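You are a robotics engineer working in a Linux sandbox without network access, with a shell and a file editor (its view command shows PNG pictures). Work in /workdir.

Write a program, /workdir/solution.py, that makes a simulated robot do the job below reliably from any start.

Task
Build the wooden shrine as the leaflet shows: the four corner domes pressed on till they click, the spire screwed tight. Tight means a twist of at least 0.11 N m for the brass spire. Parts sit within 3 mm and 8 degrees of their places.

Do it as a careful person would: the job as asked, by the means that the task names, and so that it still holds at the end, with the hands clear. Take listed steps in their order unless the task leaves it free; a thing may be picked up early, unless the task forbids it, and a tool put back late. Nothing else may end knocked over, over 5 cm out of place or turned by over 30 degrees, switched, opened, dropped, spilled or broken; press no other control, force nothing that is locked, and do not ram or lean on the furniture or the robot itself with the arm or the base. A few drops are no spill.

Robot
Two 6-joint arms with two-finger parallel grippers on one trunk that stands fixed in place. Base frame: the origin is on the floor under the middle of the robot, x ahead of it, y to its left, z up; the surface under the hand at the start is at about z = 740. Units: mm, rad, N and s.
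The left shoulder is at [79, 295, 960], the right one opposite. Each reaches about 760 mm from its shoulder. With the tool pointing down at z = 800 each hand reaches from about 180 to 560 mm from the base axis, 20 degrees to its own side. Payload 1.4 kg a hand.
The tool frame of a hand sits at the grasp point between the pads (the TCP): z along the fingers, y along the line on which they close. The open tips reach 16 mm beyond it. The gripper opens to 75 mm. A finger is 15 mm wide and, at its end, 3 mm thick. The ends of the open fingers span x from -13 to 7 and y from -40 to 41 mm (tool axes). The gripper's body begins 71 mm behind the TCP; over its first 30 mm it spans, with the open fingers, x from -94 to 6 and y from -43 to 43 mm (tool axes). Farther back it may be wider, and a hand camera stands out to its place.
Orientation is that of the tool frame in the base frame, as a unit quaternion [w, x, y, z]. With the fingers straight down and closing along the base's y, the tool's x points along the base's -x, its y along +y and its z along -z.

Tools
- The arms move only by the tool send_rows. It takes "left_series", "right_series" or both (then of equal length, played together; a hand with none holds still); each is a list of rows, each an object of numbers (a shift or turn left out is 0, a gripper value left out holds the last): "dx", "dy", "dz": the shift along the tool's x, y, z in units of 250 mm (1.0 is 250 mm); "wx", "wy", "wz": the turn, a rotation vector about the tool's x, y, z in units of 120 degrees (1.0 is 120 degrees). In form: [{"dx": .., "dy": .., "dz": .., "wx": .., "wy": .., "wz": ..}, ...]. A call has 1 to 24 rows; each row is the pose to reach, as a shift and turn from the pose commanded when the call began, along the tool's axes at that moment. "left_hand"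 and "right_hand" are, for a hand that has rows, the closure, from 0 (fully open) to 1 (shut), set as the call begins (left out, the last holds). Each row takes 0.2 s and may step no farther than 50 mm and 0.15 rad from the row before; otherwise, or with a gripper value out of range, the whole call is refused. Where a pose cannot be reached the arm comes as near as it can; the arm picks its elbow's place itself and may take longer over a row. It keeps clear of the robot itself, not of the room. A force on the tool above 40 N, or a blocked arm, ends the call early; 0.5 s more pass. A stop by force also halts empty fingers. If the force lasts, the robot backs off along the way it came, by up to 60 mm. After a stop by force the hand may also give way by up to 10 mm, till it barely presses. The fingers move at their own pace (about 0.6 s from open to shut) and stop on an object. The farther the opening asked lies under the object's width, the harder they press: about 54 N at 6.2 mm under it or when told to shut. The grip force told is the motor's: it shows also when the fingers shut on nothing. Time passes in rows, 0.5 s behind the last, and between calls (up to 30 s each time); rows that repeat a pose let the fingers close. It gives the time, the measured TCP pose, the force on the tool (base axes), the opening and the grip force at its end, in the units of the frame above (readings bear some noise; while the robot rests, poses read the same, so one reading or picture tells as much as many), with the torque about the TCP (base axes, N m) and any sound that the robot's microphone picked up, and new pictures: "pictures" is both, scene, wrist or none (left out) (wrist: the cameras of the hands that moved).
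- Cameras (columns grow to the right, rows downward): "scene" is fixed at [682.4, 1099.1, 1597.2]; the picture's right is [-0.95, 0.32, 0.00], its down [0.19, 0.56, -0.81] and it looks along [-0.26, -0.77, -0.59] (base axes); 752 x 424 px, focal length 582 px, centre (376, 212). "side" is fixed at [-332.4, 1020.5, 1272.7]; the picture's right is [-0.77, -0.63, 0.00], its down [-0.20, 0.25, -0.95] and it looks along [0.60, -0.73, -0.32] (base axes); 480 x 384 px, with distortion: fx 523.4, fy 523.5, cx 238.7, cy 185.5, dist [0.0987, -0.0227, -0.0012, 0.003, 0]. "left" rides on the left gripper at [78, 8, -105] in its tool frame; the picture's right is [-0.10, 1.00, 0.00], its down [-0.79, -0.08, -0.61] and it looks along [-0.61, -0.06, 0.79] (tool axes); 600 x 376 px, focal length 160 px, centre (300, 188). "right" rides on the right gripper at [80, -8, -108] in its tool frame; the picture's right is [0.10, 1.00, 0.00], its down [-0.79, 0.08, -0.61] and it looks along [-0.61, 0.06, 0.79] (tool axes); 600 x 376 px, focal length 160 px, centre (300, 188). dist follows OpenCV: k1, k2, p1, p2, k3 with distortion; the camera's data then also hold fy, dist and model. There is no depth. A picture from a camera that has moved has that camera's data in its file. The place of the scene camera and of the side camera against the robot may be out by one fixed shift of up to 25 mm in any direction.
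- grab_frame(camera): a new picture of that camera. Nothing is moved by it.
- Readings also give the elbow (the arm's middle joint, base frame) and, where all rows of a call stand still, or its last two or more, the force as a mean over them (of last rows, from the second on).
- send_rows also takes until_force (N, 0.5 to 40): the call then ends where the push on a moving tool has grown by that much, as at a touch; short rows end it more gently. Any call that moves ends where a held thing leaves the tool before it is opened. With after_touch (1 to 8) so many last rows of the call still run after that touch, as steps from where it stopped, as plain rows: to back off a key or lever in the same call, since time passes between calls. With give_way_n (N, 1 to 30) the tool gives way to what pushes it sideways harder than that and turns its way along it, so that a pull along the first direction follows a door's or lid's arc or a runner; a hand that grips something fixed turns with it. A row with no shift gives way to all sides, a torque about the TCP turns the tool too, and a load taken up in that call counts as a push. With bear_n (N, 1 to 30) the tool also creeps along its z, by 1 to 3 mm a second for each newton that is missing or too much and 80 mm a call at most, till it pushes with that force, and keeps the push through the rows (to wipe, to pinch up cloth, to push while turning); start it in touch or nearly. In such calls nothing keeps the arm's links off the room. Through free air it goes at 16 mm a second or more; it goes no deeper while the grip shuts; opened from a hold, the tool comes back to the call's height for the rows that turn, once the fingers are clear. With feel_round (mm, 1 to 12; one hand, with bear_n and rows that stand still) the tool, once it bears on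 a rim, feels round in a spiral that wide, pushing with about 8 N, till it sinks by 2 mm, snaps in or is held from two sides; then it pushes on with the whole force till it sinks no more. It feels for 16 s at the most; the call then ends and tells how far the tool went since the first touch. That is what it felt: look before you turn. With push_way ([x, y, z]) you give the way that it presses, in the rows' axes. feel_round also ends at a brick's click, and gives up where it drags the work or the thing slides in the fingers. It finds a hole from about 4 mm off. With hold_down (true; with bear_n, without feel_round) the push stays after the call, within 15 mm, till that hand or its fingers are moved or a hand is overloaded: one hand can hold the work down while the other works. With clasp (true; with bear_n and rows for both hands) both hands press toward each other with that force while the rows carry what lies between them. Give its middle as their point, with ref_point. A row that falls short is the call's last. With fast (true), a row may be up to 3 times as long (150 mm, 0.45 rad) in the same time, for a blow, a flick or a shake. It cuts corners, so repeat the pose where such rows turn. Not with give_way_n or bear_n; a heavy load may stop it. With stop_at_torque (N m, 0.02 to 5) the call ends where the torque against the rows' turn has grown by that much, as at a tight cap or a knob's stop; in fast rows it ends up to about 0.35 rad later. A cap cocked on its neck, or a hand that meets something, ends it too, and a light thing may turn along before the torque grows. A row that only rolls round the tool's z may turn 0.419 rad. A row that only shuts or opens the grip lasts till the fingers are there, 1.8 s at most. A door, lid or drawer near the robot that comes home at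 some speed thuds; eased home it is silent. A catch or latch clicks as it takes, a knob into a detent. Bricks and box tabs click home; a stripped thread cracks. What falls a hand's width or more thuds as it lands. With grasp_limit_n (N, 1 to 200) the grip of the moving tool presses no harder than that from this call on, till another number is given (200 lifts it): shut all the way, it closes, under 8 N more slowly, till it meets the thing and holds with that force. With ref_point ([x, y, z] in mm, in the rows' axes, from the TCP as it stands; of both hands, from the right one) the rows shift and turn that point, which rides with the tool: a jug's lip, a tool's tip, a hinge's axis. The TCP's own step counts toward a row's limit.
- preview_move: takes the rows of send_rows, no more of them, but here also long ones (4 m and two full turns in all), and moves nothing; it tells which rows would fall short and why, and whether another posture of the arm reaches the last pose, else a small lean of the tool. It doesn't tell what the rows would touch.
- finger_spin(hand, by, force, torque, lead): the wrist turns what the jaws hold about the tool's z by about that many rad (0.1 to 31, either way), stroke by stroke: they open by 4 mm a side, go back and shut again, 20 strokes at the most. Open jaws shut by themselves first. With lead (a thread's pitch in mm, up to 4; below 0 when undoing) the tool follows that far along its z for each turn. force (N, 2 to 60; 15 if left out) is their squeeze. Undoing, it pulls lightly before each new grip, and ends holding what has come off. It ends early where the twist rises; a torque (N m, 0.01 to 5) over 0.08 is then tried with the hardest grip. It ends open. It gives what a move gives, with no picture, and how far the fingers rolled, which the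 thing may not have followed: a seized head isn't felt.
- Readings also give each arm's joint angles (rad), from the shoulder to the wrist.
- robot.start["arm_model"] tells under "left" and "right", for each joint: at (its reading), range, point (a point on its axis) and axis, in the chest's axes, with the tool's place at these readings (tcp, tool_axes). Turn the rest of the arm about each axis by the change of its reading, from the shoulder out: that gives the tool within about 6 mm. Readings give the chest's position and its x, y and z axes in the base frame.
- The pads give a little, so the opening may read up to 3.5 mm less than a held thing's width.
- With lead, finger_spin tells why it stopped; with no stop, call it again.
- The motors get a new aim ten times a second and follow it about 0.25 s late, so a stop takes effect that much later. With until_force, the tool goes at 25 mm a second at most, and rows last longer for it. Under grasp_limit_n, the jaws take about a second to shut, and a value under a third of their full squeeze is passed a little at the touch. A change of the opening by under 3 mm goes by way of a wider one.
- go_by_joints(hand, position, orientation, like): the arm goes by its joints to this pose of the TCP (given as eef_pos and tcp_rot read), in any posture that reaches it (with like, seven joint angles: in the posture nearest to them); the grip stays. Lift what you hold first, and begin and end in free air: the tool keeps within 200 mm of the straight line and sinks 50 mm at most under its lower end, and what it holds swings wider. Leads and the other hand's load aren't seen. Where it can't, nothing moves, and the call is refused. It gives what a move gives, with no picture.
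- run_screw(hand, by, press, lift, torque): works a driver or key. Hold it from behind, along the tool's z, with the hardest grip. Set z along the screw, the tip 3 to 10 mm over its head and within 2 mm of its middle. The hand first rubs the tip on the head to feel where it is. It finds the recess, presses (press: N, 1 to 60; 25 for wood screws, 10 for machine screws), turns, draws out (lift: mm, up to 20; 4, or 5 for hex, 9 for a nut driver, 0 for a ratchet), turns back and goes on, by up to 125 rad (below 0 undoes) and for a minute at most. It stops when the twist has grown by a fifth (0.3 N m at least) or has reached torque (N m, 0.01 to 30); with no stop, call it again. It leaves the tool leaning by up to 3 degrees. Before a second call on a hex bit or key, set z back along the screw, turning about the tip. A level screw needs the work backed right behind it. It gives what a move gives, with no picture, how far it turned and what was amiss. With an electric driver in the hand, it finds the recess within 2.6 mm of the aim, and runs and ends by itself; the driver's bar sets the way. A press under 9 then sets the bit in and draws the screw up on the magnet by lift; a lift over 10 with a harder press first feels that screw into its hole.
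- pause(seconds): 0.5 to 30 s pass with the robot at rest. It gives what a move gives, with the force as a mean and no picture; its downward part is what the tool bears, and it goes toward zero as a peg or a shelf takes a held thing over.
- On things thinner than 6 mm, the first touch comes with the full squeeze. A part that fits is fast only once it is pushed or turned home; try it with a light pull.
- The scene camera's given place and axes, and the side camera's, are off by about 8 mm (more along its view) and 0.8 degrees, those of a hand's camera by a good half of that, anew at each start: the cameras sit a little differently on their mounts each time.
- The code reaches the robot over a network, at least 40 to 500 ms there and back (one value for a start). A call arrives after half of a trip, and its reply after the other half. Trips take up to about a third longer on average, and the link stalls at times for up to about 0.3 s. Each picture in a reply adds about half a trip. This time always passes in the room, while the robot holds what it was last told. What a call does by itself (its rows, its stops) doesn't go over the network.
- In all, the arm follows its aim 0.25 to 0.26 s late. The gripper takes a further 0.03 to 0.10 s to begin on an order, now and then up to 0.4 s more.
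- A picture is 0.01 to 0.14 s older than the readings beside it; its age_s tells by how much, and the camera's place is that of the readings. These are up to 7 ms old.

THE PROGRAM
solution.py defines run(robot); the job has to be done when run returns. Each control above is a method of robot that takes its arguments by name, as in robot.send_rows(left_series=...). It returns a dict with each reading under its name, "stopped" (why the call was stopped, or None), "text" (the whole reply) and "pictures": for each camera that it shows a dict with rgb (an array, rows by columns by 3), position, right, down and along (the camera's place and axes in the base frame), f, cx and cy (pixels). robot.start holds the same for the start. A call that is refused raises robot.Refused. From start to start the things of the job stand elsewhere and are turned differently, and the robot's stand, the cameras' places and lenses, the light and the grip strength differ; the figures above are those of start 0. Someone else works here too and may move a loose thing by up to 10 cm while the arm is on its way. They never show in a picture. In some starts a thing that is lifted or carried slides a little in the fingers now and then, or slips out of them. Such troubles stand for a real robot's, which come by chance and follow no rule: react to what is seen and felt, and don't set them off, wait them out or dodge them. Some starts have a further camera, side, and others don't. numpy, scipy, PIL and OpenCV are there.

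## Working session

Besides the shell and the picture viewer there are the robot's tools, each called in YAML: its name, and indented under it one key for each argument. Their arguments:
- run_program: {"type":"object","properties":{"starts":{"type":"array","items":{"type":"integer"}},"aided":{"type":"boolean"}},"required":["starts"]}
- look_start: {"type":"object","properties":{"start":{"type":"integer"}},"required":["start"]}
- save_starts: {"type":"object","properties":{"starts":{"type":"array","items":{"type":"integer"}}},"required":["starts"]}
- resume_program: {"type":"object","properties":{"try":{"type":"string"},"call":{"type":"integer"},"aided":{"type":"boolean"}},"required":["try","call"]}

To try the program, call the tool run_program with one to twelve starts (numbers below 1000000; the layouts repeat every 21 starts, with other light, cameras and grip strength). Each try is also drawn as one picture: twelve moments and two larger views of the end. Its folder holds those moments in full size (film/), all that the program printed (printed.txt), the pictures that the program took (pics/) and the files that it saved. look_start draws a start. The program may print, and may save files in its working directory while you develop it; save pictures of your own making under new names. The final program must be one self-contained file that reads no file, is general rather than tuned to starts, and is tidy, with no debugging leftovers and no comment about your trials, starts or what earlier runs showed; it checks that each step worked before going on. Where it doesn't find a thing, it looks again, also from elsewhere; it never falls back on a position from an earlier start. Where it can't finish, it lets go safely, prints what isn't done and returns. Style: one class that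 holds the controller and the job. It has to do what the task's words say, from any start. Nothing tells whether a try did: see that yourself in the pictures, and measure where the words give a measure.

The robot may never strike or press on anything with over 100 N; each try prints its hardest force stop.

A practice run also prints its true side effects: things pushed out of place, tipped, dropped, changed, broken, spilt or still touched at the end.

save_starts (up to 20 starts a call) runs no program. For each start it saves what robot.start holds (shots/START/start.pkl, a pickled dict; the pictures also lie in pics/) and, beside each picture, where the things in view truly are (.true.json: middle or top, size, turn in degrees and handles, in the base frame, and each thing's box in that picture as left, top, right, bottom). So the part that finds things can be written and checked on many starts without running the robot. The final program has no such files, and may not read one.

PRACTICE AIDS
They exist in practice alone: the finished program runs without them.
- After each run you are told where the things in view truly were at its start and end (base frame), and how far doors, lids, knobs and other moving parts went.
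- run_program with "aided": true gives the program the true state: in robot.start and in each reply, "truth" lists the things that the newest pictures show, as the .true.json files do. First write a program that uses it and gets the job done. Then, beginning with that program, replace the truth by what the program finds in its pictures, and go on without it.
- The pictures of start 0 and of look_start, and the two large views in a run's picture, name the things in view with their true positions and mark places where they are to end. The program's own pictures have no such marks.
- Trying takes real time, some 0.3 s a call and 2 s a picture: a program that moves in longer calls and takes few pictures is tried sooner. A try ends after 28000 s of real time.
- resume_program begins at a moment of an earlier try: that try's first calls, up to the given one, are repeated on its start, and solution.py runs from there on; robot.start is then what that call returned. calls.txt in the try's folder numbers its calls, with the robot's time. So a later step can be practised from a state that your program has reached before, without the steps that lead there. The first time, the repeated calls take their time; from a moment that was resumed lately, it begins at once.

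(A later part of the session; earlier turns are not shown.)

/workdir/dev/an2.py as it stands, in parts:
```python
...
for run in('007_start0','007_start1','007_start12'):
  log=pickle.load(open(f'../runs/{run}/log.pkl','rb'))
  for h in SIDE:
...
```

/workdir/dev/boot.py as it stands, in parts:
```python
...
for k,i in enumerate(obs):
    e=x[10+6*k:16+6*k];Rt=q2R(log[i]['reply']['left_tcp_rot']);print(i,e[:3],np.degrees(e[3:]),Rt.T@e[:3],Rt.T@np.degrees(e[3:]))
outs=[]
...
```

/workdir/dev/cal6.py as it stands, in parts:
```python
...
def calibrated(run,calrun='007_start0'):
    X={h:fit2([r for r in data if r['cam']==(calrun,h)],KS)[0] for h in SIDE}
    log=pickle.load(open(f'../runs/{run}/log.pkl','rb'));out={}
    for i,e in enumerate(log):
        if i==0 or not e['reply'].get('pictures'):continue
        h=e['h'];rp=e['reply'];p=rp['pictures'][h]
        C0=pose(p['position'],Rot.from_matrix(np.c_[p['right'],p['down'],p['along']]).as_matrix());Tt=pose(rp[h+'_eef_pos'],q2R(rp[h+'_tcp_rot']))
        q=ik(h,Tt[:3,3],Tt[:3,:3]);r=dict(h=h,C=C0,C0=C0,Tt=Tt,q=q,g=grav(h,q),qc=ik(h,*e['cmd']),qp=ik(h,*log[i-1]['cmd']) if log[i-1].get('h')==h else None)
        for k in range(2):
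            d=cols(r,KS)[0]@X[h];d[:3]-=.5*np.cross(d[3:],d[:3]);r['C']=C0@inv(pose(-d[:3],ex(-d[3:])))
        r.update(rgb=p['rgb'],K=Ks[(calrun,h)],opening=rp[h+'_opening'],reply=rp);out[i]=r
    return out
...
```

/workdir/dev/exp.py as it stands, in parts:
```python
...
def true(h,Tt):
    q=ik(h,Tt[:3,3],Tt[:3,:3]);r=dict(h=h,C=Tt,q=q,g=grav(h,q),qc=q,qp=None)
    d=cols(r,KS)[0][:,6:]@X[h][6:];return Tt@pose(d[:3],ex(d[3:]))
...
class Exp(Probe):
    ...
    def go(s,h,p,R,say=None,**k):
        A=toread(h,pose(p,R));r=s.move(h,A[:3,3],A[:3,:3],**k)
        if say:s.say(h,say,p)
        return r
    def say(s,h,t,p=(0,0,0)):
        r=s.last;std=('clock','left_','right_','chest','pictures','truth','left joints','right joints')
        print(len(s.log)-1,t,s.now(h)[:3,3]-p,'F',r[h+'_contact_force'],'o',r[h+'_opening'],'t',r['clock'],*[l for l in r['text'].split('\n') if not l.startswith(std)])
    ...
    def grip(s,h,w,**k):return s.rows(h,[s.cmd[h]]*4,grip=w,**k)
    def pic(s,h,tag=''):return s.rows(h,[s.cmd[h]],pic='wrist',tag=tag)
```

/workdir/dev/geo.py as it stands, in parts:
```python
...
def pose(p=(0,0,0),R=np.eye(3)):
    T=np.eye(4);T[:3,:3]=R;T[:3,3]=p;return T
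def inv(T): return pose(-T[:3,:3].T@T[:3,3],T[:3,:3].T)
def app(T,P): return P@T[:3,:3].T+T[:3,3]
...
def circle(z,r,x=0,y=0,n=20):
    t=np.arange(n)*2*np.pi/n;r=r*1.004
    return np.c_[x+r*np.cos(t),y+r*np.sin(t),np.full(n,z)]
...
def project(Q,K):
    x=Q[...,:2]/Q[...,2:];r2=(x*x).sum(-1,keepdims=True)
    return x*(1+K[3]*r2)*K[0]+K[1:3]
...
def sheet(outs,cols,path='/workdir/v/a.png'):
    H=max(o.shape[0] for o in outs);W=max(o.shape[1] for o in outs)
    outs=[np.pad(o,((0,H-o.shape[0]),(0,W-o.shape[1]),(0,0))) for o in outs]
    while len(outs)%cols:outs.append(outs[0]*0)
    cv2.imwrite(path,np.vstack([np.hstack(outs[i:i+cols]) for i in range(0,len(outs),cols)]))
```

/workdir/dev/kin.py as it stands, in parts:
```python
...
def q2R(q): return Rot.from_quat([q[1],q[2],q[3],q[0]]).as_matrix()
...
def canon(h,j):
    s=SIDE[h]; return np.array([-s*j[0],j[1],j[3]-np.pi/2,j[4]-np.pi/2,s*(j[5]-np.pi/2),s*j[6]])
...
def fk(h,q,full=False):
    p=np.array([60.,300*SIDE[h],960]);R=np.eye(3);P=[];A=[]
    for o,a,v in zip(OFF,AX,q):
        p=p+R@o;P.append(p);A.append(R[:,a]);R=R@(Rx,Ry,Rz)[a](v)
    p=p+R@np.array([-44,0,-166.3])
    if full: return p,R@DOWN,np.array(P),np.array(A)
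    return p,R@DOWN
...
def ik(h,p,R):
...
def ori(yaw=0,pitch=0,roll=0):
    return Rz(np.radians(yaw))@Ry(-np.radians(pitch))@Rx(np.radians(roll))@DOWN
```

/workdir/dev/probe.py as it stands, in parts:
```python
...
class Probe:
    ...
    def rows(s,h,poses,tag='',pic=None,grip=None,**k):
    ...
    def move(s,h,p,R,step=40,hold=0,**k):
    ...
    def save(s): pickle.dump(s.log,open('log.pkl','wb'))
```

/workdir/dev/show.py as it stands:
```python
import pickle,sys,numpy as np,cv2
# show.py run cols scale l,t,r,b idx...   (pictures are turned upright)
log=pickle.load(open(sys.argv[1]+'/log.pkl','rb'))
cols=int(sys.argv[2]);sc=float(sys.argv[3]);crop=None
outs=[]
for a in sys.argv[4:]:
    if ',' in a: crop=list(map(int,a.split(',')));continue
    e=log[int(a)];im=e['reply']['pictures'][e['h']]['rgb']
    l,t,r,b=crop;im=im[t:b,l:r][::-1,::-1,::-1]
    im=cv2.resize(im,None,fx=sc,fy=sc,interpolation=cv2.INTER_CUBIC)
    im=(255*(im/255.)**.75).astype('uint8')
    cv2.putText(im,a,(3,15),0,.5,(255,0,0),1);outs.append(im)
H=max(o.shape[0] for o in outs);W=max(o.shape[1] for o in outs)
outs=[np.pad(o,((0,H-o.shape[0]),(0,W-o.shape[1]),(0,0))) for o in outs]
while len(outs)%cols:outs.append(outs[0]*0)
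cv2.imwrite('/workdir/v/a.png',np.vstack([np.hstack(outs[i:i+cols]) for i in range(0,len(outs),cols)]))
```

```bash
cd /workdir && python3 -c "
import pickle
log=pickle.load(open('runs/013_start0/log.pkl','rb'))
for i,e in enumerate(log):
    r=e['reply']
    if 35<i<70: print(i,r['left_joint angles'][-1],r['left_opening'],r['left_gripper_force'],r['left_torque'][2],[(t['centre'],t['yaw']) for t in r.get('truth',[]) if t['name']=='shrine roof'],bool(r.get('pictures')))
"; python3 dev/show.py runs/013_start0 6 2.5 255,130,345,230 41 44 46 51 53 56 58 61 63 66 68 71
```

```text
36 -1.075 24.5 25.5 0.07 [([495.0, 288.0, 791.0], -91.0)] True
37 -1.079 24.5 25.9 0.01 [([494.0, 288.0, 792.0], -91.0)] False
38 -1.079 39.5 0.1 0.06 [([494.0, 288.0, 791.0], -91.0)] False
39 1.147 39.5 0.1 -0.06 [([494.0, 288.0, 791.0], -91.0)] True
40 1.152 24.6 26.3 -0.03 [([493.0, 288.0, 791.0], -91.0)] False
41 -1.072 24.6 26.2 0.11 [([494.0, 288.0, 791.0], -90.0)] True
42 -1.077 24.6 26.1 0.04 [([494.0, 288.0, 791.0], -90.0)] False
43 -1.082 39.7 0.1 0.01 [([494.0, 288.0, 791.0], -90.0)] False
44 1.148 39.7 0.0 -0.04 [([494.0, 288.0, 791.0], -90.0)] True
45 1.152 24.5 26.0 -0.02 [([494.0, 288.0, 791.0], -90.0)] False
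46 -1.066 24.6 33.2 0.17 [([496.0, 296.0, 791.0], -138.0)] True
47 -1.082 24.6 33.4 0.02 [([492.0, 291.0, 813.0], -139.0)] True
48 -1.084 24.6 33.7 -0.01 [([494.0, 289.0, 792.0], -140.0)] False
49 -1.084 24.6 32.7 0.0 [([494.0, 289.0, 792.0], -140.0)] False
50 -1.087 39.7 0.1 0.0 [([493.0, 289.0, 791.0], -140.0)] False
51 1.147 39.7 0.0 -0.06 [([493.0, 289.0, 791.0], -140.0)] True
52 1.15 24.6 25.8 0.0 [([493.0, 289.0, 791.0], -140.0)] False
53 -1.061 24.2 31.0 0.21 [([496.0, 292.0, 791.0], 128.0)] True
54 -1.075 24.2 30.7 0.09 [([494.0, 291.0, 792.0], 127.0)] False
55 -1.084 40.2 0.1 0.03 [([494.0, 290.0, 791.0], 127.0)] False
56 1.148 40.2 0.1 -0.07 [([494.0, 290.0, 791.0], 127.0)] True
57 1.15 24.6 26.3 -0.04 [([493.0, 290.0, 791.0], 127.0)] False
58 -1.07 24.2 31.6 0.15 [([500.0, 288.0, 791.0], 34.0)] True
59 -1.075 24.2 31.4 0.07 [([498.0, 286.0, 792.0], 33.0)] False
60 -1.079 40.2 0.0 0.04 [([498.0, 285.0, 791.0], 33.0)] False
61 1.147 40.2 0.0 -0.08 [([498.0, 285.0, 791.0], 33.0)] True
62 1.154 24.6 32.4 0.0 [([495.0, 286.0, 791.0], 33.0)] False
63 -1.065 24.3 26.9 0.17 [([494.0, 296.0, 791.0], -53.0)] True
64 -1.075 24.3 26.0 0.06 [([494.0, 295.0, 791.0], -54.0)] False
65 -1.08 40.3 0.0 0.01 [([493.0, 295.0, 791.0], -54.0)] False
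66 1.147 40.3 0.0 0.0 [([493.0, 295.0, 791.0], -54.0)] True
67 1.152 24.3 26.9 -0.02 [([494.0, 294.0, 791.0], -54.0)] False
68 -1.066 25.0 30.3 0.12 [([502.0, 286.0, 791.0], -166.0)] True
69 -1.077 24.8 29.8 0.06 [([499.0, 286.0, 791.0], -167.0)] False
```

View /workdir/v/a.png

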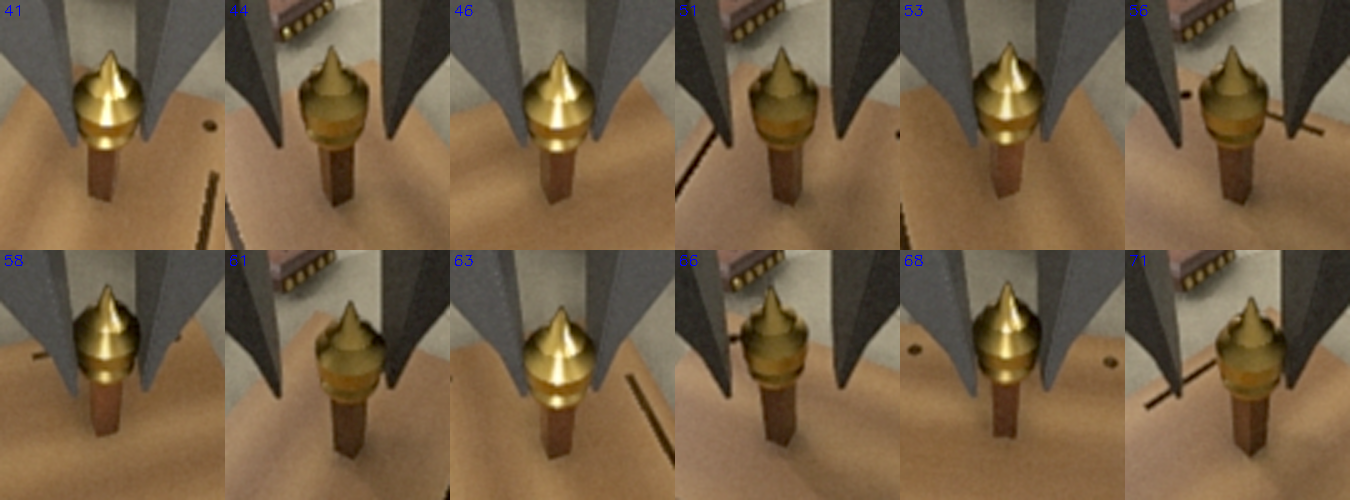

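```bash
cd /workdir && grep -n "147.1\|142.9\|143" runs/013_start0/calls.txt; head -3 runs/013_start0/calls.txt; cat > solution.py <<'EOF'
import sys; sys.path.insert(0,'/workdir/dev')
from exp import *
def run(robot):
    P=Exp(robot)
    log=pickle.load(open('/workdir/runs/013_start0/log.pkl','rb'))
    P.cmd['left']=log[45]['cmd']
    h='left';p=np.array([493,290,849.])
    c=log[45]['cmd'][0]+[0,0,12];Rc=Rz(-1.2)@log[45]['cmd'][1]
    KP=np.array([80,80,80,18,10,10.])
    def pushed(p,R,F):
        q=ik(h,p,R);t,_,O,A=fk(h,q,True);return fk(h,q+np.cross(A,t-O)@np.array([0,0,-F])/1000/KP)
    tr=lambda:[(t['centre'],t['yaw']) for t in P.last['truth'] if t['name']=='shrine roof']
    try:
        P.pic(h);P.say(h,'begin',p)
        for g in(8,8,14,20,30,40,200,200):
            P.grip(h,0,grasp_limit_n=g)
            P.rows(h,[pushed(c+[0,0,-12],Rz(1.2)@Rc,F) for F in np.linspace(0,min(g*.5,12),8)])
            tq=[]
            for a0 in(-1.2,-.6,0,.6):
                P.rows(h,[pushed(c+[0,0,-12],Rz(-a)@Rc,min(g*.5,12)) for a in np.linspace(a0,a0+.6,6)[1:]]);tq.append(P.last['left_torque'][2])
                if 'heard' in P.last['text']:P.say(h,'SOUND',p)
            print(g,P.last['left_gripper_force'],tq,tr());P.say(h,'turn',p)
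            P.move(h,c+[0,0,-12],Rz(-1.2)@Rc,step=10)
            P.grip(h,40);P.rows(h,[(c+[0,0,-12],Rz(a)@Rc) for a in np.linspace(-1.2,1.2,19)[1:]],pic='wrist')
        P.grip(h,40);P.go(h,[400,245,920],Rc,pic='wrist')
    finally: P.save()
EOF
```

```text
70:70 142.9 s send_rows
71:71 147.1 s send_rows
1 1.4 s send_rows
2 2.8 s send_rows
3 3.5 s send_rows
```

resume_program:
  try: "013_start0"
  call: 69
  aided: true

```text
start 0: the program ran to its end; ended at 292 s after 75 calls; force stops 0; side effects: none; picture: runs/014_start0/film.png
truly, at the start (base frame, mm): shrine plinth middle [479.0, 40.0, 766.0], turned -90.0 degrees; red shrine seat middle [318.0, 36.0, 762.0], turned -103.0 degrees; fretted back screen middle [495.0, -260.0, 808.0], turned -90.0 degrees; side railing middle [420.0, -151.0, 776.0], turned -90.0 degrees; small shrine lamp middle [597.0, -429.0, 758.0], turned -32.0 degrees; side railing middle [420.0, -259.0, 776.0], turned -90.0 degrees; small shrine lamp middle [326.0, -333.0, 767.0], turned 8.0 degrees; shrine pillar middle [575.0, -177.0, 827.0], turned -90.0 degrees; shrine pillar middle [575.0, -229.0, 827.0], turned -90.0 degrees; shrine pillar middle [575.0, -281.0, 827.0], turned -90.0 degrees; shrine pillar middle [575.0, -333.0, 827.0], turned -90.0 degrees; shrine roof middle [520.0, 245.0, 791.0], turned -90.0 degrees; large tower tier middle [374.0, 415.0, 759.0], turned -98.0 degrees; middle tower tier middle [533.0, 448.0, 757.0], turned 25.0 degrees; small tower tier middle [443.0, 432.0, 759.0], turned 99.0 degrees; brass arch crest middle [495.0, -135.0, 772.0], turned -90.0 degrees
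truly, at the end (base frame, mm): shrine plinth middle [479.0, 40.0, 766.0], turned -90.0 degrees; red shrine seat middle [318.0, 36.0, 762.0], turned -103.0 degrees; fretted back screen middle [495.0, -260.0, 808.0], turned -90.0 degrees; side railing middle [420.0, -151.0, 776.0], turned -90.0 degrees; small shrine lamp middle [597.0, -429.0, 758.0], turned -32.0 degrees; side railing middle [420.0, -259.0, 776.0], turned -90.0 degrees; small shrine lamp middle [326.0, -333.0, 767.0], turned 8.0 degrees; shrine pillar middle [575.0, -177.0, 827.0], turned -90.0 degrees; shrine pillar middle [575.0, -229.0, 827.0], turned -90.0 degrees; shrine pillar middle [575.0, -281.0, 827.0], turned -90.0 degrees; shrine pillar middle [575.0, -333.0, 827.0], turned -90.0 degrees; shrine roof middle [489.0, 285.0, 791.0], turned 11.0 degrees; large tower tier middle [374.0, 415.0, 759.0], turned -98.0 degrees; middle tower tier middle [533.0, 449.0, 757.0], turned 25.0 degrees; small tower tier middle [443.0, 432.0, 759.0], turned 99.0 degrees; brass arch crest middle [495.0, -135.0, 772.0], turned -90.0 degrees
1 begin [  1.1  -2.4 -13.4] F [2.4, 0.1, 0.2] o 39.7 t 141.7
8 8.6 [0.02, 0.1, 0.07, 0.08] [([493.0, 288.0, 791.0], -92.0)]
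7 turn [  1.   -1.2 -17.9] F [4.1, -0.2, 1.4] o 25.4 t 153.2
8 6.4 [0.05, 0.16, 0.06, 0.1] [([493.0, 289.0, 791.0], -97.0)]
16 turn [  1.1  -1.1 -20. ] F [5.9, -0.9, 0.7] o 25.1 t 171.6
14 13.9 [0.15, 0.09, 0.13, 0.14] [([494.0, 290.0, 791.0], -103.0)]
25 turn [  0.3  -0.6 -24.1] F [3.2, -0.6, 2.1] o 23.7 t 189.8
20 16.1 [0.03, 0.15, 0.09, 0.12] [([491.0, 292.0, 791.0], -111.0)]
34 turn [ -2.   -0.4 -29.4] F [1.6, 0.9, 1.0] o 23.5 t 208.6
30 29.8 [0.13, 0.28, 0.16, 0.29] [([485.0, 297.0, 791.0], -132.0)]
43 turn [ -6.9   3.3 -29.2] F [-4.6, 0.9, 3.7] o 23.8 t 228.0
40 32.2 [0.25, 0.15, 0.29, 0.12] [([485.0, 294.0, 791.0], -147.0)]
52 turn [ -6.2   0.7 -27.5] F [7.7, -1.5, 4.4] o 23.2 t 246.1
200 53.3 [0.53, 0.43, 0.48, 0.35] [([493.0, 301.0, 791.0], 107.0)]
61 turn [ -1.5  16.1 -17.3] F [6.5, 0.6, 7.5] o 24.3 t 263.4
200 54.5 [0.52, 0.48, 0.46, 0.44] [([496.0, 297.0, 791.0], 15.0)]
70 turn [  1.2  12.1 -17.8] F [6.6, 1.8, 8.7] o 24.3 t 280.7
```

```bash
cd /workdir && cat dev/cal4.py dev/cal3.py | head -50; cat > solution.py <<'EOF'
import sys; sys.path.insert(0,'/workdir/dev')
from probe import *
def run(robot):
    P=Probe(robot);h='left';rng=np.random.default_rng(0)
    try:
        for p,R in(([480,60,960],ori(-25,30)),([380,250,900],ori(0,0))):
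            P.move(h,p,R);q0=ik(h,*P.cmd[h]);q=q0
            for s in [1]*8+[-1]*16+[1]*12:
                q=q+.003*s;P.rows(h,[fk(h,q)],tag='tri')
            for k in range(3):P.rows(h,[fk(h,q)]*5,tag='hold')
            for k in range(30):
                qn=q0+rng.normal(size=6)*.02;P.rows(h,[fk(h,q+(qn-q)*t) for t in(.25,.5,.75,1)],tag='rnd');q=qn
    finally: P.save()
EOF
```

```text
from cal3 import *
def lin(r,dq,X):
    p,R,P,A=fk(r['h'],r['q']+dq,True);C=pose(p,R)@inv(r['Tt'])@r['C0']@pose(X[:3],ex(X[3:]))
    E=inv(C)@r['C'];Rc=C[:3,:3]
    return np.r_[E[:3,3],rv(E[:3,:3])],np.c_[np.cross(A,C[:3,3]-P)@Rc,A@Rc].T
def fit(D,ff,prior=.05):
    F=[ff(r) for r in D];x=np.zeros(6+F[0].shape[1])
    L=[np.linalg.cholesky(np.linalg.inv(np.linalg.inv(r['H'])*3+np.diag(np.repeat([.15,.001],3)**2))).T for r in D]
    for it in range(6):
        A=[];b=[];es=[];dqs=[]
        for r,f,l in zip(D,F,L):
            e,J=lin(r,f@x[6:],x[:6]);w=1 if it<2 else 1/np.sqrt(1+((l@e)**2).mean()/9);A.append(w*l@np.c_[np.eye(6),J@f]);b.append(w*l@e);es.append(e);dqs.append(np.linalg.solve(J,e)+f@x[6:])
        A=np.concatenate(A);b=np.concatenate(b);Pr=np.diag(np.r_[np.zeros(6),np.ones(len(x)-6)/prior**2])
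        x=x+np.linalg.solve(A.T@A+Pr,A.T@b-Pr@x)
    return x,np.array(es),np.array(dqs),np.sqrt((b*b).mean())
def kinds(ks): return lambda r:np.hstack([np.diag(f) for f in feats(r,ks)])
def plot(xs,ys,W=290,H=170):
    im=np.full((H,W,3),255,'uint8');x=(xs-xs.min())/np.ptp(xs)*(W-20)+10;y=H-10-(ys-ys.min())/np.ptp(ys)*(H-30)
    for a,b in zip(x,y):cv2.circle(im,(int(a),int(b)),2,(200,0,0),-1)
    cv2.putText(im,f'x {xs.min():.1f}..{xs.max():.1f} y {ys.min():.2f}..{ys.max():.2f}',(3,12),0,.42,(0,0,0));im[-1]=0;im[:,-1]=0;return im
if __name__=='__main__':
  outs=[]
  for c in sorted(Ks)[:4]:
    D=[r for r in data if r['cam']==c]
    for ks in(['off'],['off','g'],['off','g','sg','sfr'],['off','g','sg','sfr','s','c'],['off','g','sg','sfr','fr','s','c','s2','c2']):
        x,e,dq,chi=fit(D,kinds(ks));print(c,len(ks),'chi %.2f'%chi,'rms',e.std(0)*np.repeat([1,57.3],3),'X',x[:3],x[3:6]*57.3)
    outs+=[plot(np.array([r['q'][j] for r in D]),dq[:,j]*57.3) for j in range(6)]
  sheet(outs,6)
from cal1 import *
from scipy.optimize import least_squares
data,g,Ks=pickle.load(open('/workdir/dev/cal2.pkl','rb'))
def grav(h,q):
    p,R,P,A=fk(h,q,True)
    ms=[(1,(P[1]+P[2])/2,1.47),(2,(P[2]+P[3])/2,.98),(3,P[4]*.8+P[3]*.2+A[4]*50,.47),(4,P[4],.4),(5,P[4]+R[:,2]*65+R[:,0]*10,.7)]
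    return np.array([sum(A[j]@np.cross(c-P[j],[0,0,-9.81*m]) for k,c,m in ms if k>=j) for j in range(6)])/1000
def feats(r,kinds):
    q=r['q'];F=[]
    for k in kinds:
        F.append({'off':np.ones(6),'g':r['g'],'sg':np.tanh(r['g']/.05),'q':q,'fr':(r['qc']-q)*100,'sfr':np.sign(r['qc']-r['qp']) if r['qp'] is not None else 0*q,'s':np.sin(q),'c':np.cos(q),'s2':np.sin(2*q),'c2':np.cos(2*q)}[k])
    return np.array(F)
for r in data:r['g']=grav(r['h'],r['q']);r['q']=ik(r['h'],r['Tt'][:3,3],r['Tt'][:3,:3])
def fit(D,kinds):
    h=D[0]['h'];F=[feats(r,kinds) for r in D];X0=[inv(r['Tt'])@r['C0'] for r in D]
    def errs(x):
        o=[]
        for r,f,x0 in zip(D,F,X0):
            C=pose(*fk(h,r['q']+(f*x[6:].reshape(-1,6)).sum(0)))@x0@pose(x[:3],ex(x[3:6]));E=inv(r['C'])@C;o.append(np.r_[E[:3,3],rv(E[:3,:3])])
        return np.array(o)
    L=[np.linalg.cholesky(np.linalg.inv(np.linalg.inv(r['H'])*3+np.diag(np.repeat([.2,.001],3)**2))).T for r in D]
    x=least_squares(lambda x:np.r_[np.concatenate([l@e for l,e in zip(L,errs(x))]),x[6:]/.05],np.zeros(6+6*len(kinds)),loss='soft_l1',x_scale='jac',max_nfev=8).x
```

run_program:
  starts: [1,5]

```text
start 1: the program ran to its end; ended at 195 s after 140 calls; force stops 0; side effects: none; picture: runs/015_start1/film.png
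truly, at the start (base frame, mm): shrine plinth middle [479.0, -110.0, 766.0], turned -90.0 degrees; red shrine seat middle [256.0, -344.0, 753.0], turned 85.0 degrees; fretted back screen middle [495.0, -410.0, 808.0], turned -90.0 degrees; side railing middle [420.0, -301.0, 776.0], turned -90.0 degrees; small shrine lamp middle [433.0, -229.0, 767.0], turned 169.0 degrees; side railing middle [420.0, -409.0, 776.0], turned -90.0 degrees; small shrine lamp middle [650.0, -473.0, 758.0], turned -6.0 degrees; shrine pillar middle [575.0, -327.0, 827.0], turned -90.0 degrees; shrine pillar middle [575.0, -379.0, 827.0], turned -90.0 degrees; shrine pillar middle [575.0, -431.0, 827.0], turned -90.0 degrees; shrine pillar middle [575.0, -483.0, 827.0], turned -90.0 degrees; shrine roof middle [520.0, 95.0, 791.0], turned -90.0 degrees; large tower tier middle [326.0, 247.0, 759.0], turned 28.0 degrees; middle tower tier middle [390.0, 79.0, 759.0], turned -84.0 degrees; small tower tier middle [453.0, 236.0, 759.0], turned 163.0 degrees; brass arch crest middle [495.0, -285.0, 772.0], turned -90.0 degrees
truly, at the end (base frame, mm): shrine plinth middle [479.0, -110.0, 766.0], turned -90.0 degrees; red shrine seat middle [256.0, -344.0, 753.0], turned 85.0 degrees; fretted back screen middle [495.0, -410.0, 808.0], turned -90.0 degrees; side railing middle [420.0, -301.0, 776.0], turned -90.0 degrees; small shrine lamp middle [433.0, -229.0, 767.0], turned 169.0 degrees; side railing middle [420.0, -409.0, 776.0], turned -90.0 degrees; small shrine lamp middle [650.0, -473.0, 758.0], turned -6.0 degrees; shrine pillar middle [575.0, -327.0, 827.0], turned -90.0 degrees; shrine pillar middle [575.0, -379.0, 827.0], turned -90.0 degrees; shrine pillar middle [575.0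, -431.0, 827.0], turned -90.0 degrees; shrine pillar middle [575.0, -483.0, 827.0], turned -90.0 degrees; shrine roof middle [520.0, 95.0, 791.0], turned -90.0 degrees; large tower tier middle [326.0, 247.0, 759.0], turned 28.0 degrees; middle tower tier middle [390.0, 79.0, 759.0], turned -84.0 degrees; small tower tier middle [453.0, 236.0, 759.0], turned 163.0 degrees; brass arch crest middle [495.0, -285.0, 772.0], turned -90.0 degrees

start 5: the program ran to its end; ended at 151 s after 140 calls; force stops 0; side effects: none; picture: runs/015_start5/film.png
truly, at the start (base frame, mm): shrine plinth middle [529.0, -10.0, 766.0], turned -90.0 degrees; red shrine seat middle [326.0, -82.0, 759.0], turned -119.0 degrees; fretted back screen middle [545.0, -310.0, 808.0], turned -90.0 degrees; side railing middle [470.0, -201.0, 776.0], turned -90.0 degrees; small shrine lamp middle [349.0, -378.0, 767.0], turned 21.0 degrees; side railing middle [470.0, -309.0, 776.0], turned -90.0 degrees; small shrine lamp middle [385.0, -167.0, 767.0], turned -16.0 degrees; shrine pillar middle [625.0, -227.0, 827.0], turned -90.0 degrees; shrine pillar middle [625.0, -279.0, 827.0], turned -90.0 degrees; shrine pillar middle [625.0, -331.0, 827.0], turned -90.0 degrees; shrine pillar middle [625.0, -383.0, 827.0], turned -90.0 degrees; shrine roof middle [570.0, 195.0, 791.0], turned -90.0 degrees; large tower tier middle [639.0, 402.0, 757.0], turned 151.0 degrees; middle tower tier middle [488.0, 336.0, 759.0], turned -180.0 degrees; small tower tier middle [374.0, -5.0, 759.0], turned -99.0 degrees; brass arch crest middle [545.0, -185.0, 772.0], turned -90.0 degrees
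truly, at the end (base frame, mm): shrine plinth middle [529.0, -10.0, 766.0], turned -90.0 degrees; red shrine seat middle [326.0, -82.0, 759.0], turned -119.0 degrees; fretted back screen middle [545.0, -310.0, 808.0], turned -90.0 degrees; side railing middle [470.0, -201.0, 776.0], turned -90.0 degrees; small shrine lamp middle [349.0, -378.0, 767.0], turned 21.0 degrees; side railing middle [470.0, -309.0, 776.0], turned -90.0 degrees; small shrine lamp middle [385.0, -167.0, 767.0], turned -16.0 degrees; shrine pillar middle [625.0, -227.0, 827.0], turned -90.0 degrees; shrine pillar middle [625.0, -279.0, 827.0], turned -90.0 degrees; shrine pillar middle [625.0, -331.0, 827.0], turned -90.0 degrees; shrine pillar middle [625.0, -383.0, 827.0], turned -90.0 degrees; shrine roof middle [570.0, 195.0, 791.0], turned -90.0 degrees; large tower tier middle [639.0, 402.0, 757.0], turned 151.0 degrees; middle tower tier middle [488.0, 336.0, 759.0], turned -180.0 degrees; small tower tier middle [374.0, -5.0, 759.0], turned -99.0 degrees; brass arch crest middle [545.0, -185.0, 772.0], turned -90.0 degrees
```

```bash
cd /workdir && cat > dev/fr.py <<'EOF'
from geo import *
import pickle,sys
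def plot(xs,ys,W=240,H=200):
    im=np.full((H,W,3),255,'uint8');x=(xs-xs.min())/np.ptp(xs)*(W-20)+10;y=H-10-(ys-ys.min())/np.ptp(ys)*(H-30)
    for a,b in zip(x,y):cv2.circle(im,(int(a),int(b)),2,(200,0,0),-1)
    cv2.putText(im,f'x {xs.min():.1f}..{xs.max():.1f} y {ys.min():.1f}..{ys.max():.1f}',(3,12),0,.42,(0,0,0));im[-1]=0;im[:,-1]=0;return im
outs=[]
for run in('015_start1','015_start5'):
    log=pickle.load(open(f'../runs/{run}/log.pkl','rb'))[1:]
    Q=np.array([ik('left',np.array(e['reply']['left_eef_pos']),q2R(e['reply']['left_tcp_rot'])) for e in log])*1000
    C=np.array([ik('left',*e['cmd']) for e in log])*1000;tag=np.array([e['tag'] for e in log])
    i=np.nonzero(tag=='tri')[0][:36]
    outs+=[plot(C[i,j]-C[i[0],j],Q[i,j]-C[i[0],j]) for j in range(6)]
    i=np.nonzero(tag=='rnd')[0]
    outs+=[plot(C[i,j]-Q[i-1,j],C[i,j]-Q[i,j]) for j in range(6)]
    print((Q-C)[tag=='hold'].round(1))
sheet(outs,6)
EOF
cd dev && python3 fr.py
```

```text
[[-4.6 -0.6 -6.7  3.8 -1.3  1.6]
 [-4.6 -0.6 -6.7  3.8 -1.3  1.6]
 [-4.2 -0.4 -7.   3.9 -1.5  1.3]
 [-4.  -5.6  2.5 -4.9  0.3  0.1]
 [-4.  -5.6  2.5 -4.9  0.3  0.1]
 [-4.  -5.6  2.5 -4.9  0.3  0.1]]
[[-3.7 -6.4  4.3 -3.1 -2.1 -3.1]
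 [-3.7 -6.4  4.3 -3.1 -2.1 -3.1]
 [-3.4 -6.3  4.1 -3.  -2.3 -3.4]
 [-3.4 -4.3  1.  -0.8 -0.3  1.6]
 [-3.1 -4.3  1.3 -1.2 -0.3  1.3]
 [-3.1 -4.3  1.3 -1.2 -0.3  1.3]]
```

View /workdir/v/a.png

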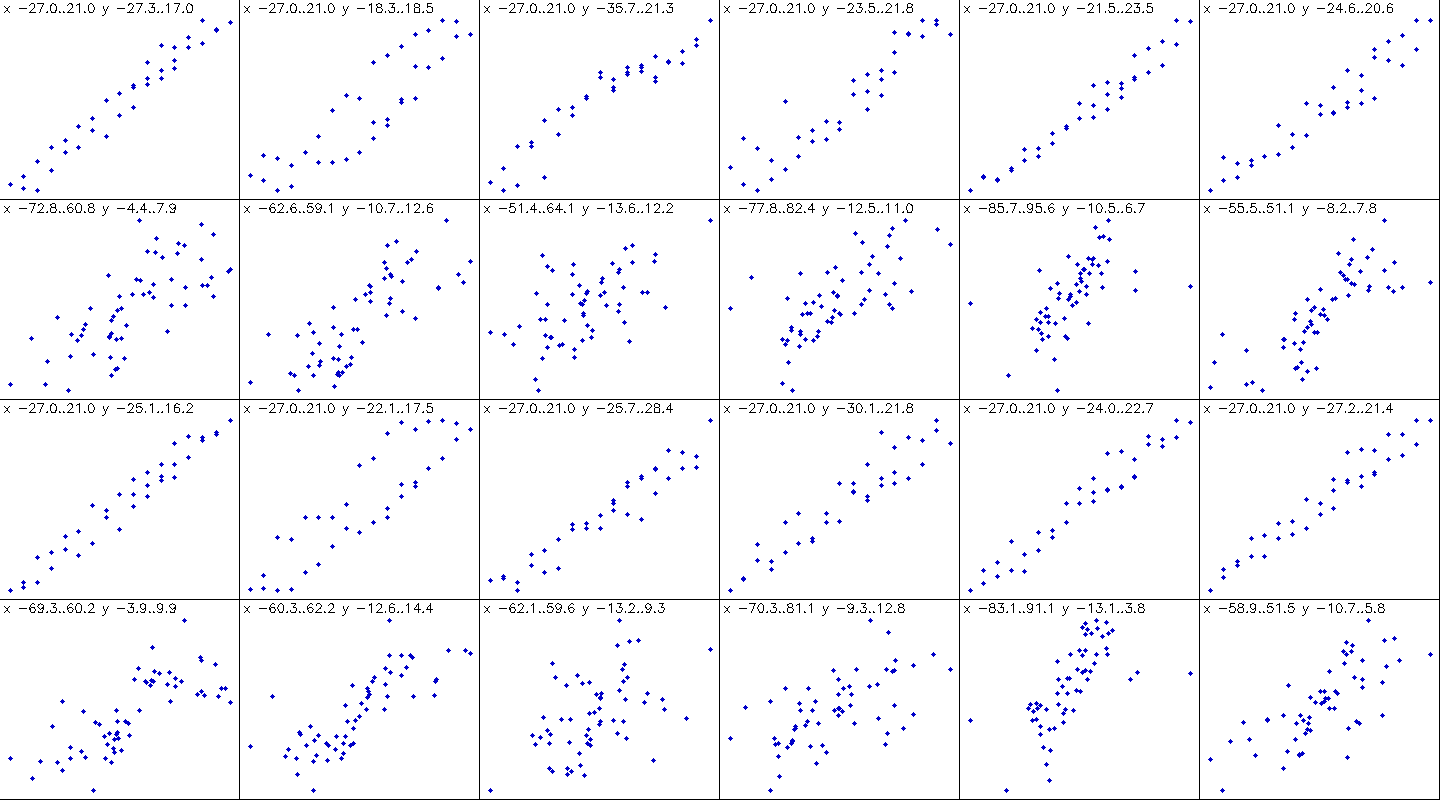

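```bash
cd /workdir/dev && cat >> fr.py <<'EOF'
np.set_printoptions(precision=1,suppress=True,linewidth=200)
for run in('015_start5',):
    log=pickle.load(open(f'../runs/{run}/log.pkl','rb'))[1:]
    M=np.array([e['reply']['left_eef_pos'] for e in log]);Cm=np.array([e['cmd'][0] for e in log])
    W=np.array([rv(q2R(e['reply']['left_tcp_rot'])@e['cmd'][1].T) for e in log])*1000
    J=np.array([canon('left',e['reply']['left_joint angles']) for e in log])*1000
    for i in list(range(1,22))+list(range(40,52)):print(i,Cm[i]-Cm[i-1],M[i]-Cm[i],W[i],J[i]-C[i],round(log[i]['reply']['clock']-log[i-1]['reply']['clock'],1))
EOF
python3 fr.py | tail -33
```

```text
1 [-0.3  2.3 -2.6] [-0.7 -0.2  2. ] [-0.4 -4.3  0.4] [-2.4 -8.7  7.8 -4.8  3.6  1.9] 0.7
2 [-0.3  2.3 -2.6] [-0.6 -1.1  2.7] [-4.  -7.4 -2.2] [-2.4 -8.7  4.8 -5.8  0.6  0.9] 0.8
3 [-0.3  2.3 -2.6] [-1.2 -2.1  1.8] [-3.9 -4.7 -6.1] [-5.4 -5.7  1.8 -1.8 -2.4 -1.1] 0.7
4 [-0.4  2.3 -2.6] [-1.1 -3.4  2.5] [ -5.2  -8.2 -10. ] [-8.4 -7.7  3.8 -6.8 -1.4 -2.1] 0.9
5 [-0.4  2.3 -2.5] [-0.4 -1.3  1. ] [ 2.1 -9.  -3.9] [-4.4 -4.7  4.8 -5.8  5.6 -1.1] 0.8
6 [-0.4  2.3 -2.5] [ 0.  -1.9  2.5] [-3.  -9.7 -7. ] [-3.4 -7.7  4.8 -8.8  0.6 -3.1] 0.7
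7 [-0.4  2.3 -2.5] [-0.9 -2.2  2.6] [-1.3 -5.3 -8.5] [-6.4 -3.7 -3.2  2.2 -0.4 -2.1] 0.8
8 [-0.5  2.3 -2.5] [-1.2 -1.8  0.7] [-1.6 -4.6 -4.2] [-4.4 -5.7  5.8 -6.8  0.6 -0.1] 0.7
9 [ 0.5 -2.3  2.5] [-0.5 -1.6  1.9] [ 1.2 -3.4  0.3] [-4.4 -2.7 -3.2  2.2  4.6  2.9] 1.0
10 [ 0.4 -2.3  2.5] [-0.3 -1.2 -0.5] [1.5 0.2 0. ] [-3.4  2.3 -3.2  1.2  2.6  1.9] 0.7
11 [ 0.4 -2.3  2.5] [-0.3  0.7 -2. ] [4.6 5.8 6.7] [ 1.6  5.3 -2.2  6.2  2.6  3.9] 0.8
12 [ 0.4 -2.3  2.5] [ 0.4  1.  -1.9] [4.  5.2 6.2] [ 2.6  8.3 -6.2  7.2  1.6  2.9] 0.9
13 [ 0.4 -2.3  2.6] [-0.2  1.  -2.9] [9.9 9.7 9.1] [ 0.6  9.3 -8.2 10.2  6.6  5.9] 0.8
14 [ 0.3 -2.3  2.6] [ 0.6  1.5 -4.1] [ 9.9  7.5 13.4] [ 1.6 11.3 -3.2  4.2  7.6  7.9] 0.8
15 [ 0.3 -2.3  2.6] [ 0.4  1.7 -4. ] [8.4 7.2 8.7] [ 0.6  8.3 -0.2  4.2  8.6  3.9] 0.7
16 [ 0.3 -2.3  2.6] [ 0.3  1.7 -4. ] [11.1  7.8  4.8] [ 0.6  8.3 -1.2  5.2  6.6 -0.1] 0.8
17 [ 0.3 -2.3  2.6] [ 0.3  0.8 -2.1] [4.3 2.2 7.1] [-0.4  6.3 -1.2  3.2  4.6  3.9] 0.7
18 [ 0.2 -2.3  2.7] [ 1.4  1.8 -2.8] [1.8 2.1 6.1] [ 4.6  5.3  1.8 -2.8  0.6 -0.1] 1.0
19 [ 0.2 -2.3  2.7] [ 0.9  0.7 -1.3] [3.6 3.6 6.5] [ 2.6  8.3 -9.2  7.2  1.6  2.9] 0.7
20 [ 0.2 -2.3  2.7] [ 0.7  1.2 -3.3] [4.4 9.3 6.1] [ 1.6  9.3 -3.2  3.2  1.6  4.9] 0.8
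21 [ 0.2 -2.2  2.7] [ 1.7  1.2 -3.4] [ 4.9  2.  10.4] [ 3.6  7.3  1.8 -3.8  5.6  5.9] 0.7
40 [-2.1 -8.2  7.1] [-0.3  1.5 -3.6] [13.7  4.6  6. ] [-1.9  5.9  1.9  3.1 12.3  2.6] 1.4
41 [16.4  3.9  1.2] [-0.8 -1.4  0.9] [-0.5  0.3 -1.7] [-2.4  1.3 -4.2  6.5  2.1  2. ] 1.4
42 [-18.  -30.2  13.8] [ 1.   0.6 -2.9] [3.3 3.9 6.1] [ 2.1  5.6  0.7 -3.2  3.5  2.2] 1.3
43 [  0.6  29.5 -22.6] [ 0.3 -1.7  2.7] [ -2.3 -10.8  -5.9] [-4.6 -3.6 -0.7 -4.2  2.9 -2.2] 1.4
44 [14.4 -1.8 16.6] [-1.1 -1.7 -2.5] [ 4.5  5.3 -4.7] [-3.4  6.4 -3.4  2.6 -0.2 -1.5] 1.7
45 [-16.3  -9.6  -3.6] [ 1.4 -0.5 -3. ] [-1.5 -1.8  3.5] [  1.8   5.5   3.9 -10.6   0.3   0.8] 1.4
46 [-8.7  2.3 -8.4] [ 0.6 -0.6 -0.2] [ 5.5 -3.8 -5.6] [-4.3  1.9 -0.9 -1.7  5.8 -4.4] 1.3
47 [23.  18.8 -2.1] [-3.6 -1.7  1.5] [ 1.2  3.6 -2.6] [-7.3 -7.4  5.5  4.5  2.4  1.7] 1.4
48 [ 3.4 -1.  -4.3] [-1.5 -1.4  3.3] [ 0.3 -6.5  0.7] [-5.4 -9.   2.6  1.3  6.7  5.7] 1.4
49 [-24.  -23.8   5. ] [ 0.2  2.3 -4.1] [8.4 8.8 8.8] [3.4 7.4 2.2 3.3 2.3 4.1] 1.3
50 [ 6.2 11.3  7.6] [-2.  -1.8 -3.2] [ 3.6  8.9 -4.4] [-4.6  6.7  1.   3.1  0.   1. ] 1.4
51 [ 19.8   9.2 -12.9] [-2.5 -0.4  0.6] [ 3.3  2.6 -2.8] [-3.  -6.1  7.1  2.2  2.6  0.2] 1.3
```

```bash
cd /workdir/dev && df -h /workdir | tail -1; du -sh ../runs; cat side.py | head -20; cat > col.py <<'EOF'
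from cal1 import *
pics=pickle.load(open('pics0.pkl','rb'))
print(list(pics))
outs=[]
for i in (2,8,14,26,20,32):
    if i not in pics:continue
    rgb=pics[i]['rgb'];f=rgb.astype('f')+4;L=np.log(cv2.GaussianBlur(f,(0,0),.7));a=L[...,0]-L[...,1];b=L[...,1]-L[...,2]
    a0=np.median(a[:170]);b0=np.median(b[:170]);print(i,a0,b0)
    a=a-a0;b=b-b0
    hue=np.arctan2(b,a);sat=np.hypot(a,b)
    v=cv2.cvtColor(np.dstack([(np.degrees(hue)*1.2+20)%180,np.clip(sat*600,0,255),np.full(a.shape,255)]).astype('uint8'),cv2.COLOR_HSV2BGR)
    outs+=[rgb[:230,:,::-1],v[:230]]
sheet(outs,2)
EOF
python3 col.py
```

```text
/dev/vda        252G  2.2G   80G   3% /
582M	../runs
from cal1 import *
pics=pickle.load(open('/workdir/dev/pics0.pkl','rb'))
def ray(i,u,v):
    r=pics[i];K=r['K'];return r['C'][:3,3],r['C'][:3,:3]@unit(np.array([(u-K[1])/K[0],(v-K[2])/K[0],1]))
def tri(*rs):
    A=np.zeros((3,3));b=np.zeros(3)
    for o,d in rs:M=np.eye(3)-np.outer(d,d);A+=M;b+=M@o
    return np.linalg.solve(A,b)
def onz(r,z):return r[0]+r[1]*(z-r[0][2])/r[1][2]
def B(i,x,y):return ray(i,519.5-x/1.8,259.5-y/1.8)
def side(i,p,w,z0,z1,S=8,ax=None,up=np.array([0,0,1.]),grid=5):
    r=pics[i];p=np.array(p,float)
    ax=unit(np.cross(p-r['C'][:3,3],up)) if ax is None else np.array(ax,float)
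    u,v=np.meshgrid(np.arange(-w*S,w*S+1)/S,np.arange(z1*S,z0*S-1,-1)/S)
    X=project(app(inv(r['C']),p+u[...,None]*ax+v[...,None]*up),r['K']).astype('f')
    o=(255*(cv2.remap(r['rgb'],X[...,0],X[...,1],cv2.INTER_CUBIC)/255.)**.7).astype('uint8')[...,::-1].copy()
    m=cv2.dilate(((u%grid==0)&(v%grid==0)).astype('uint8'),np.ones((2,2)))>0;o[m]=(255,255,0);o[((u==0)|(v==0))&((u+v)%1==0)]=(255,0,0)
    cv2.putText(o,f'{i} top={z1}',(3,12),0,.45,(255,0,0));return o
if __name__=='__main__':
    sp=tri(B(13,292,211),B(17,697,194));dm=tri(B(13,437,177),B(17,733,143));print(sp,dm)
[1, 2, 3, 4, 5, 6, 7, 8, 10, 11, 12, 13, 15, 16, 17, 18, 19, 20, 21, 22, 24, 25, 26, 28, 29, 30, 31, 32, 33, 34, 35, 37, 38, 40, 41, 42, 43, 44, 45, 46, 102, 103, 104, 105, 106, 107, 108, 109, 110, 111, 112, 113, 114, 115, 116, 117, 118, 119, 120, 121, 122, 123, 124, 125, 126, 127, 128, 129, 130, 131, 132, 133, 134, 135, 136, 137, 138, 139, 140, 141, 142, 143, 144, 145, 146, 150, 151, 152, 153, 154, 155, 156, 157, 158, 159, 160, 161, 162, 163, 164, 165, 166, 167, 168, 169, 170, 171, 172, 173, 174, 175, 176, 177, 178, 179, 180, 181, 182, 183, 184, 185, 186, 187, 188, 189, 190, 191, 192, 193, 194, 198, 200]
2 0.10095477 0.23891842
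8 0.09193969 0.22091961
26 0.07938647 0.20708561
20 0.078573465 0.20883536
32 0.08861923 0.23764253
```

View /workdir/v/a.png

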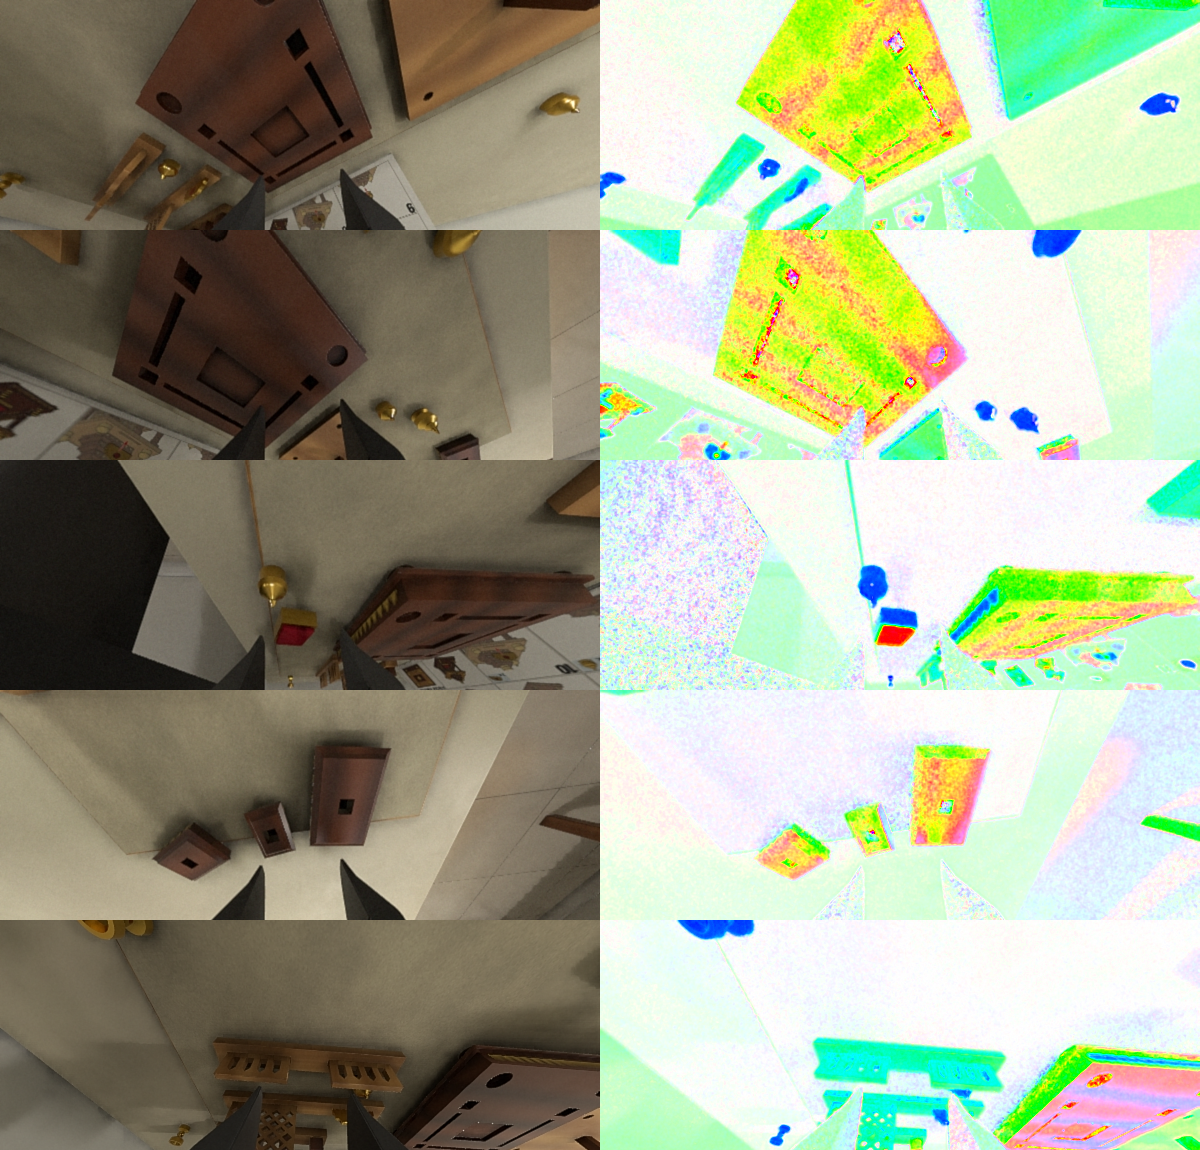

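```bash
cd /workdir/dev && cat > room.py <<'EOF'
from geo import *
import pickle,json,glob,sys
outs=[]
for s in map(int,sys.argv[1:]):
    st=pickle.load(open(f'../shots/{s}/start.pkl','rb'));p=st['pictures']['scene']
    for f in glob.glob(f'../shots/{s}/pics/*.true.json'):
        for t in json.load(open(f))['things']:
            if t['name']=='fretted back screen':d=np.array(t['centre'][:2])-[495,-260]
    C=pose(p['position'],np.c_[p['right'],p['down'],p['along']])
    y,x=np.meshgrid(np.arange(900,-900,-4.),np.arange(1000,100,-4.))
    X=project(app(inv(C),np.dstack([x+d[0],y+d[1],x*0+740])),np.array([p['f'],p['cx'],p['cy'],0])).astype('f')
    o=cv2.remap(p['rgb'],X[...,0],X[...,1],cv2.INTER_LINEAR)[...,::-1].copy()
    o[(x%100==0)&(y%100==0)]=(255,0,0);o[(y==0)&(x%20==0)]=(0,0,255)
    for a,b in((643,142),(673,-279)):cv2.circle(o,(int((900-b)/4),int((1000-a)/4)),2,(0,0,255),-1)
    cv2.putText(o,f'{s} {d}',(3,12),0,.45,(255,255,0));outs.append(o)
sheet(outs,3)
EOF
python3 room.py 0 1 2 3 5 6 7 9 11 12 14 16 17 18 20
```

```text
(no output)
```

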